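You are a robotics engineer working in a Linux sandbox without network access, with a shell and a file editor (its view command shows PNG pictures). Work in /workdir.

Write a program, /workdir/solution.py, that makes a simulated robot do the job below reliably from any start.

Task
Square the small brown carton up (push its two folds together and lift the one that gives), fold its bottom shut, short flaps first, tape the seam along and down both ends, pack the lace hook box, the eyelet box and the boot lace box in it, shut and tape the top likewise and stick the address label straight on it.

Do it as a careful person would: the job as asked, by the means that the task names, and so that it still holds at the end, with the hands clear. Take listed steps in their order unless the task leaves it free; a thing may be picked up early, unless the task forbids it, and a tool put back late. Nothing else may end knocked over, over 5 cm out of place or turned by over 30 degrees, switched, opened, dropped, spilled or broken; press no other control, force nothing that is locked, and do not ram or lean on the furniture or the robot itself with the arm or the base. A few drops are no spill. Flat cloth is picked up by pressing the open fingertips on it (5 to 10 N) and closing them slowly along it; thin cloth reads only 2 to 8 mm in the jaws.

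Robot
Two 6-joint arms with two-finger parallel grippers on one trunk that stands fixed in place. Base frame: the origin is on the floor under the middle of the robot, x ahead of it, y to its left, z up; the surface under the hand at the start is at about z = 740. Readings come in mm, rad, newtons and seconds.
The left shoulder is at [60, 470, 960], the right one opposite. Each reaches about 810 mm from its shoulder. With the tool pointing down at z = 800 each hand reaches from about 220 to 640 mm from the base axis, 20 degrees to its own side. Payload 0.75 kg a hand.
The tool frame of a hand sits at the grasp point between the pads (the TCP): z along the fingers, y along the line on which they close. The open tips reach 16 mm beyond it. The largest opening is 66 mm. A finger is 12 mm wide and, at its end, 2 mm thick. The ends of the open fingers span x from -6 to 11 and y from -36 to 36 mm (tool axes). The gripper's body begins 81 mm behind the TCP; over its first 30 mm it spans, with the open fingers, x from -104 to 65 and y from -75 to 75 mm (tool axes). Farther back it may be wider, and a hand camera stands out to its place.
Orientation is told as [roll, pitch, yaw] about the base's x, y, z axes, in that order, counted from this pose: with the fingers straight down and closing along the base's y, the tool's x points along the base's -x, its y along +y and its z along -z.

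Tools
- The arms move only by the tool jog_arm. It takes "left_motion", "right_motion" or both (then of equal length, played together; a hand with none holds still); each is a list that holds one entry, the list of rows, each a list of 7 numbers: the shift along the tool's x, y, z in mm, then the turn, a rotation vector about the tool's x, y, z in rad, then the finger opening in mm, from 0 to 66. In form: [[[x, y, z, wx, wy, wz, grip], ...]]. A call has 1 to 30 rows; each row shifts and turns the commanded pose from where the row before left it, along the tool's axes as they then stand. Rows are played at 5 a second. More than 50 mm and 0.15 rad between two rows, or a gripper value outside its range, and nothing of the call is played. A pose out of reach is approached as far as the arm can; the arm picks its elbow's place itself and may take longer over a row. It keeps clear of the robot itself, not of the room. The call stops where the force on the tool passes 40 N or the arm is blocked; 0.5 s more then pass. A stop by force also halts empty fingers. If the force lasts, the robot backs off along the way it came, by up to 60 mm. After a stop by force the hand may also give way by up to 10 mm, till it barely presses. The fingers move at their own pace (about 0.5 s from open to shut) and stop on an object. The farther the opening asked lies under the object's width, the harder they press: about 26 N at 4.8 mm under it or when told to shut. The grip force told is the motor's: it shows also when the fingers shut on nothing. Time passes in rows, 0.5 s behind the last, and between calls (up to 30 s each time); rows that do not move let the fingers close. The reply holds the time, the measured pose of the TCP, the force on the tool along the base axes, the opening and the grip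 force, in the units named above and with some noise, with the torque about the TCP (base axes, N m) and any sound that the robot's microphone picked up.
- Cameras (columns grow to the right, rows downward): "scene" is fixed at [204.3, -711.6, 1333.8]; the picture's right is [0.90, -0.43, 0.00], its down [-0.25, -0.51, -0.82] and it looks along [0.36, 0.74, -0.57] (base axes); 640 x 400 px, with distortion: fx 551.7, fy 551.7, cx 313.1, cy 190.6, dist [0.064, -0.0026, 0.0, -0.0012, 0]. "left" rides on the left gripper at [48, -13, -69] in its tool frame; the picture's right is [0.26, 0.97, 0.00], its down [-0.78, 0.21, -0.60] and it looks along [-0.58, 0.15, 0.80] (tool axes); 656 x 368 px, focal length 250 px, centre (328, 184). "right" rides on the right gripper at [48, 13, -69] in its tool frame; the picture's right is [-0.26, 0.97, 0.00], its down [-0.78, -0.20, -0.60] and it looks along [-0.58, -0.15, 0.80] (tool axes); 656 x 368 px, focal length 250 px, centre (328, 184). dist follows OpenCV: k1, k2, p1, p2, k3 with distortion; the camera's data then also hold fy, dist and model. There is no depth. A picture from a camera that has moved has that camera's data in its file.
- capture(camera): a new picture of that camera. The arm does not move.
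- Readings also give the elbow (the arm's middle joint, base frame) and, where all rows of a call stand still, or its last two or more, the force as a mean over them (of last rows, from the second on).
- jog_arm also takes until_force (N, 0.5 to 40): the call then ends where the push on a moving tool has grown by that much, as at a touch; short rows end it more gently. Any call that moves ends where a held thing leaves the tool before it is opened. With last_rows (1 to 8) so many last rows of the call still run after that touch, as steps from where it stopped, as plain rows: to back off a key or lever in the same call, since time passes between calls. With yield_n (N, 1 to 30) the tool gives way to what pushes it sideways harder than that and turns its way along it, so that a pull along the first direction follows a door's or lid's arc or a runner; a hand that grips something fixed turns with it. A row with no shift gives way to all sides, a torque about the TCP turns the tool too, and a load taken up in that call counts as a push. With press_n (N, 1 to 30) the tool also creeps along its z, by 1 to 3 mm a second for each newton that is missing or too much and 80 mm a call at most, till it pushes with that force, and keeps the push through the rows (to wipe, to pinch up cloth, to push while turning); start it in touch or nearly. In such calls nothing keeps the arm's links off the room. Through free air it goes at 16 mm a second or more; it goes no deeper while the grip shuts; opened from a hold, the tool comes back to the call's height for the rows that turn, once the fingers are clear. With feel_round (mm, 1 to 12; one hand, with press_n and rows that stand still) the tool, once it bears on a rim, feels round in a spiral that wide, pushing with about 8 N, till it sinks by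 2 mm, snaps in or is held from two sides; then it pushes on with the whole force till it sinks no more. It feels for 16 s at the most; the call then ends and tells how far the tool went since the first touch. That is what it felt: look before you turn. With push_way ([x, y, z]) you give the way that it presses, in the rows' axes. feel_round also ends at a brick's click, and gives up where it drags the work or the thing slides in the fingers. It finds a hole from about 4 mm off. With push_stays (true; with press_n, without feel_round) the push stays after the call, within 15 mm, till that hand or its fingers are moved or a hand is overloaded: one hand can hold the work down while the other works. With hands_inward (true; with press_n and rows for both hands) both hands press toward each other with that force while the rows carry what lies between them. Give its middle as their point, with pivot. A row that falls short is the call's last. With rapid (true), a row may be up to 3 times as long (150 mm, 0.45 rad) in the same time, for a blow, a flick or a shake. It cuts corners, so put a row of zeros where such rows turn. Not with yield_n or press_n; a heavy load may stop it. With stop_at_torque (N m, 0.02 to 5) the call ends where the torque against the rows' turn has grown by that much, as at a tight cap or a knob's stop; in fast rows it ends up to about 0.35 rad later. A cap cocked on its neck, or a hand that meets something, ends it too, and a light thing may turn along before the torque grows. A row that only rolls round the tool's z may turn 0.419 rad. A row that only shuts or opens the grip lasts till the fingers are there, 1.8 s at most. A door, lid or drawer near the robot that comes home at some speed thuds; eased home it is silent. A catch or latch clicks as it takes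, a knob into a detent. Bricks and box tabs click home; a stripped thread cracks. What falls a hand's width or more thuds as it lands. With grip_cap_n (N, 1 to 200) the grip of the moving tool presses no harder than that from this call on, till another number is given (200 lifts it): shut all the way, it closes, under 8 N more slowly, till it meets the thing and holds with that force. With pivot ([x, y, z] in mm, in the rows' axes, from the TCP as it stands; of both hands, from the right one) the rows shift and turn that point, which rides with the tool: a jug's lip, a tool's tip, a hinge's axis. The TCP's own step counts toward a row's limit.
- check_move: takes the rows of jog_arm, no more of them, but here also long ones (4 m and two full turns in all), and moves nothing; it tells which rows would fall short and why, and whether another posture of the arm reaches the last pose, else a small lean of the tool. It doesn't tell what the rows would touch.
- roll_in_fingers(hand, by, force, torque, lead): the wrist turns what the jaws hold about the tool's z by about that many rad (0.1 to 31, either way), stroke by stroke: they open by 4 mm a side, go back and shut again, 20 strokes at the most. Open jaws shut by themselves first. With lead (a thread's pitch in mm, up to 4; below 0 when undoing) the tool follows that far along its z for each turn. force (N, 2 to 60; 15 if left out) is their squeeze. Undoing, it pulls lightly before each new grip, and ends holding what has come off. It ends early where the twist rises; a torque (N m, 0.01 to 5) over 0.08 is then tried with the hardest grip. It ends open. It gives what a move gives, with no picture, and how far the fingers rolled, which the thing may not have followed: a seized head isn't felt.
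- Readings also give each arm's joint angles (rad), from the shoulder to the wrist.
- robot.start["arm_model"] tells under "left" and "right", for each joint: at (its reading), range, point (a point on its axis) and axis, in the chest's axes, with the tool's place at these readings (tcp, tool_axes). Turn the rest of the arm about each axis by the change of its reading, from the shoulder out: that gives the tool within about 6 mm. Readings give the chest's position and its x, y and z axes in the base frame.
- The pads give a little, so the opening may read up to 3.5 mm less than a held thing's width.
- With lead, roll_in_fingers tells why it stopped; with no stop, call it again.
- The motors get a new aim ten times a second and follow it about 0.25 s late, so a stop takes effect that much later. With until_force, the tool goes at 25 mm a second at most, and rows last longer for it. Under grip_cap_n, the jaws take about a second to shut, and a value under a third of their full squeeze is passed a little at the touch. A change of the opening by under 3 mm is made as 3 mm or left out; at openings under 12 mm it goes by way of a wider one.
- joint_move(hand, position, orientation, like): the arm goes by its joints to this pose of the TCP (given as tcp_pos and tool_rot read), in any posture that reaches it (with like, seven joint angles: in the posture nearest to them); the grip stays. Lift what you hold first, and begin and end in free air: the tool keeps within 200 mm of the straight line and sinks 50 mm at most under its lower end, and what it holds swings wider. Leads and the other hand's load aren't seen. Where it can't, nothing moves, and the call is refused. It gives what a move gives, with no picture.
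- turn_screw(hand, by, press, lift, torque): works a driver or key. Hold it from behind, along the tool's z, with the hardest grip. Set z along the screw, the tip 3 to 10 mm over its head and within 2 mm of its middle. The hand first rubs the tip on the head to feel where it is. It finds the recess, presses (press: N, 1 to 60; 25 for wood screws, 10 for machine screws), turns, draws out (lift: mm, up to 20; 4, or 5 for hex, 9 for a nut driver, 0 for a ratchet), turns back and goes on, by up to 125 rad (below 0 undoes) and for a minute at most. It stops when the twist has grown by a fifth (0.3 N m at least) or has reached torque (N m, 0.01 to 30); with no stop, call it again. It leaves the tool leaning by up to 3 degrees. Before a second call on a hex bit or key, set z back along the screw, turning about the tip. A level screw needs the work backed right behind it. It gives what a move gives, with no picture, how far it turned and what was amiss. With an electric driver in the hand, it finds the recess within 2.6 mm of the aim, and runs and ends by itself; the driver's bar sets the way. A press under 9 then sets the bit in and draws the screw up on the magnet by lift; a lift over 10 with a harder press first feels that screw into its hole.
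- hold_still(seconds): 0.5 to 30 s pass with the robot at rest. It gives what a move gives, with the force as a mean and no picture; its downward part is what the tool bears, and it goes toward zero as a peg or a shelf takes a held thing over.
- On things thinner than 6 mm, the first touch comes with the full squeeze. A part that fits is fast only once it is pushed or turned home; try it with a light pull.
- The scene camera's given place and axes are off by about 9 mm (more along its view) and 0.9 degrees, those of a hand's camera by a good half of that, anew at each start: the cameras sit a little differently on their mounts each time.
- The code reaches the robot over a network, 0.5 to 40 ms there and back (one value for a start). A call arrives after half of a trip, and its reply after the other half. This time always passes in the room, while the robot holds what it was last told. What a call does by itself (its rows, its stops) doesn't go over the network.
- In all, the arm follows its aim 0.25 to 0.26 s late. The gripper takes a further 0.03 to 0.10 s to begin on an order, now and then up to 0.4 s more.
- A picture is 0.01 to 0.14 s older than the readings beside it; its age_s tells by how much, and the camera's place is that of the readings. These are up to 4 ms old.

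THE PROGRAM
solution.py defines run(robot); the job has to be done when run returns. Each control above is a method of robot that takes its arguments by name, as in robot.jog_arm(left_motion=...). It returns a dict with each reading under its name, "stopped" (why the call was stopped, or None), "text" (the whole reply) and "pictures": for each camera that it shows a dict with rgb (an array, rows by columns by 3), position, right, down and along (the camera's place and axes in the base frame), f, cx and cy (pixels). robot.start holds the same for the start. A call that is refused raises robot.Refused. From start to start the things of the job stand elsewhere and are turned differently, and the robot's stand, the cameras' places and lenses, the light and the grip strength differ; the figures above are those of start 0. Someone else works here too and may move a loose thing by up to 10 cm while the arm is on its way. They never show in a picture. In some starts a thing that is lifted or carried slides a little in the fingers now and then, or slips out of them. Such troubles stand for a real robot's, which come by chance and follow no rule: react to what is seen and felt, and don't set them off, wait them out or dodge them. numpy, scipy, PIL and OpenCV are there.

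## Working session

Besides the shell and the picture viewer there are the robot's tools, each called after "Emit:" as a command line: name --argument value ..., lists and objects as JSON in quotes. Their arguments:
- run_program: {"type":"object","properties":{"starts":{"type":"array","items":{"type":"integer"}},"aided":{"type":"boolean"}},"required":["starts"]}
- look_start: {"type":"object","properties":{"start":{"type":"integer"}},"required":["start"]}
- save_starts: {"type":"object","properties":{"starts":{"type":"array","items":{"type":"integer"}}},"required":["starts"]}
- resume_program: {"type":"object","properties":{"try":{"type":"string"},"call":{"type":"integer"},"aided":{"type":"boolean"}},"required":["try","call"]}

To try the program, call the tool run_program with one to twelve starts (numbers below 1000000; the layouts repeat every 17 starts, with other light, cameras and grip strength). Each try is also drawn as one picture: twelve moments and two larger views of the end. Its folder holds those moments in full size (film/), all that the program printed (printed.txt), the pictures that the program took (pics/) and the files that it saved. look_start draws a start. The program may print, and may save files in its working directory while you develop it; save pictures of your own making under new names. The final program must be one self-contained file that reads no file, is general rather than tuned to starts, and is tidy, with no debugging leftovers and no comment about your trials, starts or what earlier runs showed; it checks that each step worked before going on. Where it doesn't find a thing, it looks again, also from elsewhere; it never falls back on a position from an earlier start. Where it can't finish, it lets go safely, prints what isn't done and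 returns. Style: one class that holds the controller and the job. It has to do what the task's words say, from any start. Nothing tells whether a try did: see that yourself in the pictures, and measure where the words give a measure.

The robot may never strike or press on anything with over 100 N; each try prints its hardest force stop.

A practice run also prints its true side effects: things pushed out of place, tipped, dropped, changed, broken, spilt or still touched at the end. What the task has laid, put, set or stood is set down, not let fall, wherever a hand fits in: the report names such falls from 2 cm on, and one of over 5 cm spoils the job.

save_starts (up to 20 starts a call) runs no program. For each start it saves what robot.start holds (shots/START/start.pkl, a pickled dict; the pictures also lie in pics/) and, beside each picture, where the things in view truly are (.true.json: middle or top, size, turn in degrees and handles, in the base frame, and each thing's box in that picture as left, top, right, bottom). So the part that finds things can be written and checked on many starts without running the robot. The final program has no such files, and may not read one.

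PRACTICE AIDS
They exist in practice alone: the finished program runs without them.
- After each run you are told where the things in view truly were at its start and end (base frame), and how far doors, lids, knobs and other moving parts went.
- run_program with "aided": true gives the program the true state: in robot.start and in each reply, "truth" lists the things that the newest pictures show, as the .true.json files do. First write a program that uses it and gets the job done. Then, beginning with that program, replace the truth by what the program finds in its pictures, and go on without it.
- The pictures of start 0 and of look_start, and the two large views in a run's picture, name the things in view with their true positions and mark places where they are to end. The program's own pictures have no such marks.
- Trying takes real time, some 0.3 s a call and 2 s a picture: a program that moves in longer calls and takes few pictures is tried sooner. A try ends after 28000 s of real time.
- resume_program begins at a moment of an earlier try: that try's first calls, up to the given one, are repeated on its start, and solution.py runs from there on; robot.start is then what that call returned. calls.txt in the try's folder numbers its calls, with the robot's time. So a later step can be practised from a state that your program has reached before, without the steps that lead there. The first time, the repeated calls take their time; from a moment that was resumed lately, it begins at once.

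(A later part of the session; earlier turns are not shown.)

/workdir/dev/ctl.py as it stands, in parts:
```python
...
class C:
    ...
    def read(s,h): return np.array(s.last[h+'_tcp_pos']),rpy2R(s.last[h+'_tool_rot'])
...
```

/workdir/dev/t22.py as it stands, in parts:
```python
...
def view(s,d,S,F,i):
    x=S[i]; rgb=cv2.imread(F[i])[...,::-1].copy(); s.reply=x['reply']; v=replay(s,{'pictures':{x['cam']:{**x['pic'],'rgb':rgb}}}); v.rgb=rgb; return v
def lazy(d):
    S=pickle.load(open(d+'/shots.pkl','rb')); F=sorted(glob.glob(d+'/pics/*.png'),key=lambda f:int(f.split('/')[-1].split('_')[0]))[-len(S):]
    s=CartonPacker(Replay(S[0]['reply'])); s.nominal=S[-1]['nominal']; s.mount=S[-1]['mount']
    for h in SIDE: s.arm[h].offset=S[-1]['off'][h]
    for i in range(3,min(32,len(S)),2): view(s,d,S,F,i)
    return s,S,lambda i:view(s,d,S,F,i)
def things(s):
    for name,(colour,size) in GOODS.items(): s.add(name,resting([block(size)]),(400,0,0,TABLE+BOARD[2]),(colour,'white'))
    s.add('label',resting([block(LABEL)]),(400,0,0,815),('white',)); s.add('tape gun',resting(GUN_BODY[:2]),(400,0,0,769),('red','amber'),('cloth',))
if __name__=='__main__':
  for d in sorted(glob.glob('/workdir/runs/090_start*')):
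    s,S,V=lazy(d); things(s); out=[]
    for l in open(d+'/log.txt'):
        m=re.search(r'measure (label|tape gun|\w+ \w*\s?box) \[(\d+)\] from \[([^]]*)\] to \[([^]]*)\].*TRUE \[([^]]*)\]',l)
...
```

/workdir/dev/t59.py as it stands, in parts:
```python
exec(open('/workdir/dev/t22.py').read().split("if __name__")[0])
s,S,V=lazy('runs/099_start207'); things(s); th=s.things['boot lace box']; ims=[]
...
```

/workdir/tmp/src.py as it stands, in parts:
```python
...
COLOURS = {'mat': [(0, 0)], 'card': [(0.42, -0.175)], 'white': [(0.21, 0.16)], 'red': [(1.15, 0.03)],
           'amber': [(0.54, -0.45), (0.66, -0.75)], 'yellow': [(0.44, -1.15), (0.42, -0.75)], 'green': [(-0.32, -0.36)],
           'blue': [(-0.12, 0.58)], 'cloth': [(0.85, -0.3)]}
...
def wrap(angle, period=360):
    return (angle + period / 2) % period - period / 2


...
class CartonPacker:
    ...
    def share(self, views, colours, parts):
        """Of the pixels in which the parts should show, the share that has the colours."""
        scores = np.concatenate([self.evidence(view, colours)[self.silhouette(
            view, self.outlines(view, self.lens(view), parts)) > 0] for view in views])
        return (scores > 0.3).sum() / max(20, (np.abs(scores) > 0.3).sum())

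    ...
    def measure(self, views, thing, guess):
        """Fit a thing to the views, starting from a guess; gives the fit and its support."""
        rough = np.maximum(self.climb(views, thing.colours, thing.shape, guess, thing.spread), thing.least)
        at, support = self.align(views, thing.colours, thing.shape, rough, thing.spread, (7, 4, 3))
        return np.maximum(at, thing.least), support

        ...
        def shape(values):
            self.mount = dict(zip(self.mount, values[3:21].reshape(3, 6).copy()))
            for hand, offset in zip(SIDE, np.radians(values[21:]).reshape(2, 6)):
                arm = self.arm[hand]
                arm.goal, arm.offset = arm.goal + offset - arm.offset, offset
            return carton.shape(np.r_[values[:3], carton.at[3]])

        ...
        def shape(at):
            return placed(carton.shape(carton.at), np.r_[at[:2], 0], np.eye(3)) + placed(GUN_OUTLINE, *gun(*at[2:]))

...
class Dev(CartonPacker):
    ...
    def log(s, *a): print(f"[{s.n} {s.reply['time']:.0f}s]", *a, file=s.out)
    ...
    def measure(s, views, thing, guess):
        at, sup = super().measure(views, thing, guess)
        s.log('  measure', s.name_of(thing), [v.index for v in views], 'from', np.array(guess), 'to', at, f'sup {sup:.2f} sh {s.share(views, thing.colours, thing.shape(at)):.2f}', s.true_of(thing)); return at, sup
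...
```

View /workdir/tmp/v.png

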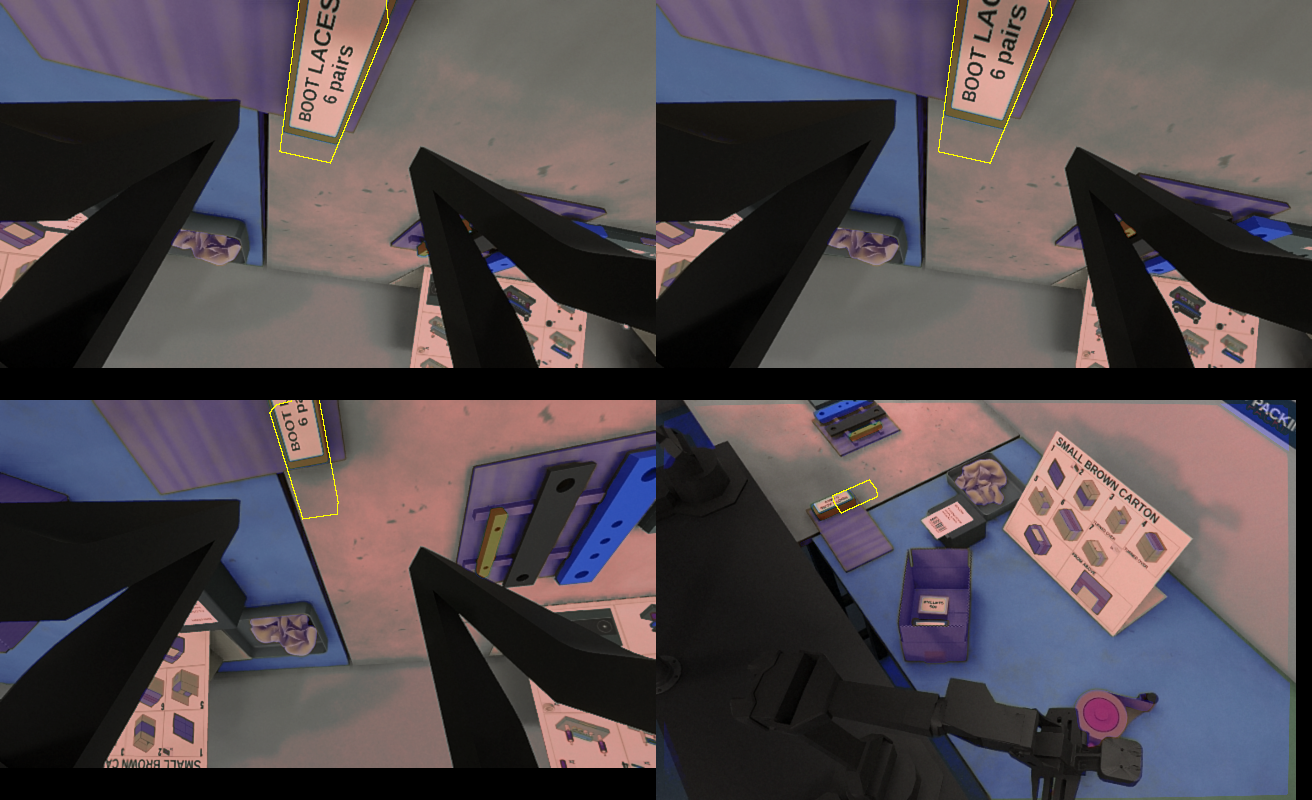

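```bash
cd /workdir; cat dev/off.py | head -40; nproc; cat > dev/t60.py <<'E'
exec(open('/workdir/dev/t22.py').read().split("if __name__")[0])
import sys
def make(mode):
    def evidence(view, colours):
        if (colours,mode) not in view.scores:
            away = {name: np.min([np.hypot(view.chroma[..., 0] - a, view.chroma[..., 1] - b) for a, b in shades], 0) for name, shades in COLOURS.items()}
            light, score = view.bright / view.white, -1
            def nearness(names):
                own, rest = ([away[name] for name in away if (name in names) == wanted] for wanted in (True, False))
                return np.clip((np.min(rest, 0) - np.min(own, 0)) / 0.25, -1, 1)
            grey = nearness({'white'})
            if set(colours) - {'white'}:
                score = nearness(set(colours) - {'white'}) * np.clip((view.bright - 32) / 22, 0, 1)
                score *= np.where(grey > 0, np.clip(10 * light - 4.5, 0, 1), 1)
            if 'white' in colours:
                w = np.minimum(grey, np.clip((light - 0.92) / 0.2, -(len(colours) == 1), 1))
                if mode and len(colours)>1:
                    own = np.pad(score > (0.5 if mode==1 else 0.3), 70).astype(np.uint8)
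                    if mode==1: own=cv2.morphologyEx(own, cv2.MORPH_OPEN, np.ones((2,2)))
                    framed = cv2.morphologyEx(own, cv2.MORPH_CLOSE, np.ones((131, 131)))[70:-70, 70:-70]
                    w = np.where(framed, w, -1 if mode<3 else np.minimum(w,0))
                score = np.maximum(score, w)
            view.scores[colours,mode] = score.astype(np.float32)
        return view.scores[colours,mode]
    return evidence
for d in sorted(glob.glob('/workdir/runs/%s_start*'%sys.argv[1])):
    s,S,V=lazy(d); things(s); cache={}
    for l in open(d+'/log.txt'):
        m=re.search(r'measure (\w+ \w*\s?box) \[([\d, ]+)\] from \[([^]]*)\] to \[([^]]*)\].*TRUE \[([^]]*)\] (\S+) tilt (\S+)',l)
        if not m: continue
        g=np.array(m[3].split(),float); tr=np.array(m[5].split(','),float); t=s.things[m[1]]
        vs=[cache.setdefault(i,None) or cache.__setitem__(i,V(i)) or cache[i] for i in map(int,m[2].split(','))]
        out=''
        for mode in (0,1,2,3):
            s.evidence=make(mode); at,sup=s.measure(vs,t,g); e=at[:2]-tr[:2]
            out+=f" | {e[0]:5.1f} {e[1]:5.1f} {wrap(at[2]+90-float(m[6]),180):5.1f} {sup:.2f} {s.share(vs,t.colours,t.shape(at)):.2f}"
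        print(d[-3:],m[1][:4],f"{m[2].replace(' ',''):12s} z{g[3]:.0f} y{tr[1]:5.0f} t{float(m[7]):3.0f}",out,flush=True)
E
(timeout 560 python3 dev/t60.py 099 > tmp/g99.txt & timeout 560 python3 dev/t60.py 098 > tmp/g98.txt; wait); wc -l tmp/g9?.txt; grep ^207 tmp/g99.txt
```

```text
import pickle,glob,time,sys,numpy as np,cv2
np.set_printoptions(precision=1,suppress=True,linewidth=220)
src=''.join(open(f).read() for f in sorted(glob.glob('/workdir/src/[1-8]*.py')))
exec(compile(src,'SRC','exec'),globals())
class Replay:
    class Refused(Exception): pass
    def __init__(s,start): s.start=start
    def capture(s,camera): return s.next
def replay(s,reply):
    s.robot.next=reply; return s.snap(next(iter(reply['pictures'])))
def overlay(s,view,rgb,parts,colours=None,reach=3):
    im=rgb.copy(); o=s.outlines(view,s.lens(view),parts); m=s.silhouette(view,o)
    if colours: 
        e=s.evidence(view,colours); im=(im*0.7+np.stack([np.clip(e,0,1),0*e,np.clip(-e,0,1)],2)*60).astype(np.uint8)
    im[(m-cv2.erode(m,np.ones((3,3),np.uint8)))>0]=(255,255,0); return im
def sheet(ims,c=3,out='/workdir/tmp/v.png',k=1):
    h=max(i.shape[0] for i in ims); w=max(i.shape[1] for i in ims); W=np.zeros((h*((len(ims)+c-1)//c),w*c,3),np.uint8)
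    for j,i in enumerate(ims): W[j//c*h:j//c*h+i.shape[0],j%c*w:j%c*w+i.shape[1]]=i
    cv2.imwrite(out,cv2.resize(W[...,::-1],None,fx=k,fy=k,interpolation=cv2.INTER_AREA))
def load_run(d):
    """views of a dev run, with the calibration that held at its end"""
    S=pickle.load(open(d+'/shots.pkl','rb')); F=sorted(glob.glob(d+'/pics/*.png'),key=lambda f:int(f.split('/')[-1].split('_')[0]))[-len(S):]
    s=CartonPacker(Replay(S[0]['reply'])); s.nominal=S[-1]['nominal']; s.mount=S[-1]['mount']; V=[]
    for h in SIDE: s.arm[h].offset=S[-1]['off'][h]
    for x,f in zip(S,F):
        assert x['cam'] in f.split('/')[-1],(x['cam'],f)
        rgb=cv2.imread(f)[...,::-1].copy(); s.reply=x['reply']; v=replay(s,{'pictures':{x['cam']:{**x['pic'],'rgb':rgb}}}); v.rgb=rgb; v.T=x['T']; v.shot=x; V.append(v)
    return s,V
def classes(v):
    pal={'mat':(60,140,90),'card':(190,140,80),'white':(230,230,230),'red':(255,0,0),'amber':(255,150,0),'yellow':(255,255,0),'green':(0,255,0),'blue':(0,0,255),'cloth':(255,0,255)}
    k=np.argmin([np.min([np.linalg.norm(v.chroma-np.float32(c),axis=2) for c in cs],0) for cs in COLOURS.values()],0)
    return (np.array([pal.get(n,(0,255,255)) for n in COLOURS])[k]*np.clip((v.bright-32)/22,0,1)[...,None]).astype(np.uint8)
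2
  154 tmp/g98.txt
  171 tmp/g99.txt
  325 total
207 lace 27,28,29,26  z749 y  122 t  0  |   2.4   1.4  -0.3 0.94 1.00 |   2.4   1.0   0.2 0.96 0.91 |   2.4   1.0   0.3 0.98 0.91 |   2.4   1.3  -0.3 0.90 1.00
207 eyel 27,28,29,26  z749 y  209 t  0  |   3.3   1.5   0.5 0.82 0.83 |   3.3   1.5   0.4 0.82 0.56 |   3.3   1.5   0.5 0.85 0.75 |   3.3   1.2   0.1 0.86 0.82
207 boot 27,28,29,26  z749 y  293 t  0  |   3.8   2.0   0.3 0.81 0.83 |   4.0   2.8   0.4 0.59 0.60 |   4.0   2.8   0.4 0.64 0.68 |   3.8   2.2   0.2 1.00 0.81
207 lace 77           z749 y  122 t  0  |   2.8   0.3  -0.0 1.00 1.00 |   2.4   0.5   0.4 0.97 0.98 |   2.4   0.5   0.5 1.00 0.97 |   2.8   0.3  -0.0 1.00 1.00
207 lace 78           z740 y   -3 t  0  |   3.9   0.0   1.1 0.69 1.00 |   3.7   0.5   1.2 0.83 1.00 |   3.4   0.5   1.2 0.84 1.00 |   3.9   0.0   1.1 0.69 1.00
207 lace 79           z749 y -198 t  0  |   2.4   1.0  -0.2 1.00 1.00 |   2.2   1.2  -0.2 1.00 1.00 |   2.3   1.2  -0.2 1.00 1.00 |   2.4   1.0  -0.2 1.00 1.00
207 eyel 82           z749 y  209 t  0  |   3.3   0.3   0.1 0.92 0.94 |   3.3   0.3   0.1 0.92 0.94 |   3.3   0.3   0.1 0.92 0.94 |   3.3   0.3   0.1 0.92 0.94
207 eyel 83           z740 y   -3 t  0  |   3.0   0.6   0.7 0.98 0.95 |   2.9   0.8   0.5 1.00 0.95 |   2.9   0.7   0.5 1.00 0.95 |   3.0   0.6   0.7 0.98 0.95
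207 eyel 84           z749 y -146 t  0  |   1.8   1.2  -0.2 1.00 0.75 |   1.8   1.2  -0.2 1.00 0.75 |   1.8   1.2  -0.2 1.00 0.75 |   1.8   1.2  -0.2 1.00 0.75
207 boot 87           z749 y  293 t  0  |  23.8  -0.9  -0.0 0.98 0.92 |   2.7  -0.1   0.6 0.99 0.92 |   2.7  -0.1   0.6 0.99 0.93 |  20.3  -0.7   0.0 1.00 0.92
207 boot 88           z749 y  293 t  0  |  41.4  -1.1   0.1 0.97 0.92 |   3.5   0.0   0.8 1.00 0.92 |   3.5  -0.0   0.8 1.00 0.93 |  23.8  -0.5   0.2 0.98 0.91
207 boot 89           z749 y  293 t  0  |  59.9  -1.7   0.1 0.96 0.92 |   4.2  -0.2   0.9 1.00 0.92 |   4.2  -0.2   0.9 0.99 0.93 |  45.1  -1.3   0.1 0.97 0.92
207 boot 90           z749 y  293 t  0  |  77.6  -2.2   0.2 0.80 0.93 |   4.3  -0.5   1.2 0.98 0.91 |   4.3  -0.5   1.2 0.98 0.93 |  59.9  -1.5   0.6 1.00 0.91
207 boot 90           z740 y  293 t  0  |  78.8  -1.4  -1.0 0.44 0.95 |  10.3   1.8  -0.7 0.71 0.94 |  10.3   1.7  -0.7 0.72 0.96 |  73.5  -3.5  -3.6 0.56 0.93
207 boot 94,95        z740 y  293 t  0  |  64.1  -3.8   0.5 0.56 0.88 |   6.5  -1.9  -0.6 0.81 0.63 |   6.4  -2.2  -0.1 0.80 0.77 |  58.3  -3.7  -0.2 0.52 0.83
207 boot 94,95        z749 y  293 t  0  |  67.9  -2.9   0.3 0.47 0.88 |   3.3  -1.0  -0.2 0.82 0.61 |   3.2  -0.5  -1.0 0.77 0.75 |  57.2  -2.9  -1.4 0.58 0.82
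207 boot 98           z749 y  293 t  0  |  81.4  -2.6   0.5 0.72 0.94 |   4.0  -1.0   1.2 0.98 0.91 |   4.0  -1.0   1.2 0.97 0.92 |  68.2  -2.2   0.5 0.84 0.91
207 boot 98           z740 y  293 t  0  |  87.5  -2.3  -1.4 0.40 0.95 |   9.6   1.6  -0.9 0.76 0.94 |   9.6   1.6  -0.9 0.77 0.96 |  77.6  -4.1  -3.7 0.48 0.94
207 boot 99           z740 y  293 t  0  |  84.8   0.1  -0.6 0.32 0.94 |  12.7   3.0  -0.2 0.77 0.94 |  12.7   3.1  -0.4 0.80 0.95 |  84.8   0.1  -0.6 0.32 0.94
207 boot 103,104      z740 y  295 t  0  |  69.6  -1.5   0.9 0.36 0.87 | 120.8 -30.9 -18.6 0.08 0.04 |   6.6  -2.1  -0.0 0.73 0.76 |  59.0  -1.9  -1.1 0.36 0.82
207 boot 103,104      z749 y  295 t  0  |  70.8  -1.0  -1.2 0.49 0.87 | 119.2 -19.6 -17.9 0.08 0.05 |   3.6  -0.7  -0.4 0.79 0.73 |  53.0  -1.0  -2.2 0.42 0.81
207 boot 107          z749 y  295 t  0  |  90.9   0.8   1.0 0.52 0.94 |   4.1  -0.5   0.4 0.98 0.91 |   4.1  -0.5   0.3 0.98 0.93 |  77.9   0.3   0.6 0.64 0.91
207 boot 107          z740 y  295 t  0  |  93.6   1.5  -0.9 0.32 0.95 |   8.9   2.1  -0.4 0.74 0.93 |   8.9   2.1  -0.4 0.74 0.95 |  60.4   1.8  -1.1 0.52 0.93
207 boot 108          z740 y  295 t  0  | 107.5   1.4  -0.9 0.24 0.96 |   9.0   2.1  -0.2 0.86 0.91 |   9.0   2.1  -0.2 0.86 0.94 |  82.4   1.9  -0.7 0.32 0.92
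207 boot 112,113      z740 y  295 t  0  |  89.8  -0.0   3.2 0.28 0.81 | 113.3 -27.2 -26.2 0.04 0.07 |   6.0  -1.1  -1.2 0.75 0.71 |  86.9  -1.5   1.0 0.28 0.75
207 boot 116          z740 y  295 t  0  | 108.6   9.2   7.6 0.20 0.96 |   8.6   2.5  -0.2 0.82 0.93 |   8.6   2.5  -0.2 0.82 0.95 |  79.8  -0.9  -6.3 0.44 0.92
207 boot 117          z740 y  295 t  0  | 167.6  35.0 -20.6 0.00 1.00 |  23.6 -48.3  -4.1 0.00 0.00 |  23.6 -48.3  -4.1 0.00 0.00 | 107.7  11.0  10.0 0.12 0.49
207 boot 117          z740 y  295 t  0  | 347.5 225.2 -45.7 0.16 0.92 | 252.4 241.5  13.2 0.24 0.79 | 252.2 240.9  13.8 0.28 0.83 | 341.8 234.6 -25.3 0.04 0.74
207 boot 118,119,120  z740 y  295 t  0  |   5.1   3.2  -0.4 0.59 0.87 |   5.1   5.7  -3.3 0.67 0.56 |   5.1   5.7  -3.2 0.67 0.65 |   4.9   5.4  -3.4 0.84 0.84
207 boot 118,119,120  z749 y  295 t  0  |   3.3   0.4   0.3 0.80 0.87 |   2.4   1.2   0.2 0.73 0.55 |   2.5   1.2   0.2 0.72 0.65 |   3.3   0.5   0.2 1.00 0.84
207 boot 121          z749 y  295 t  0  |  18.7   1.1   0.1 0.98 0.93 |   3.8   1.1   0.5 1.00 0.92 |   3.8   1.1   0.5 1.00 0.93 |   3.3   1.0   0.2 1.00 0.93
207 boot 122          z740 y    1 t  0  |   2.5   0.2   1.0 1.00 0.96 |   2.5   0.2   1.0 1.00 0.95 |   2.5   0.2   1.0 1.00 0.96 |   2.5   0.2   1.0 1.00 0.96
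207 boot 123          z783 y -189 t  6  |   3.6   0.7  -1.5 0.68 0.80 |   3.8  -0.2  -0.8 0.70 0.74 |   3.8  -0.2  -0.8 0.70 0.77 |   3.6   0.7  -1.5 0.68 0.80
```

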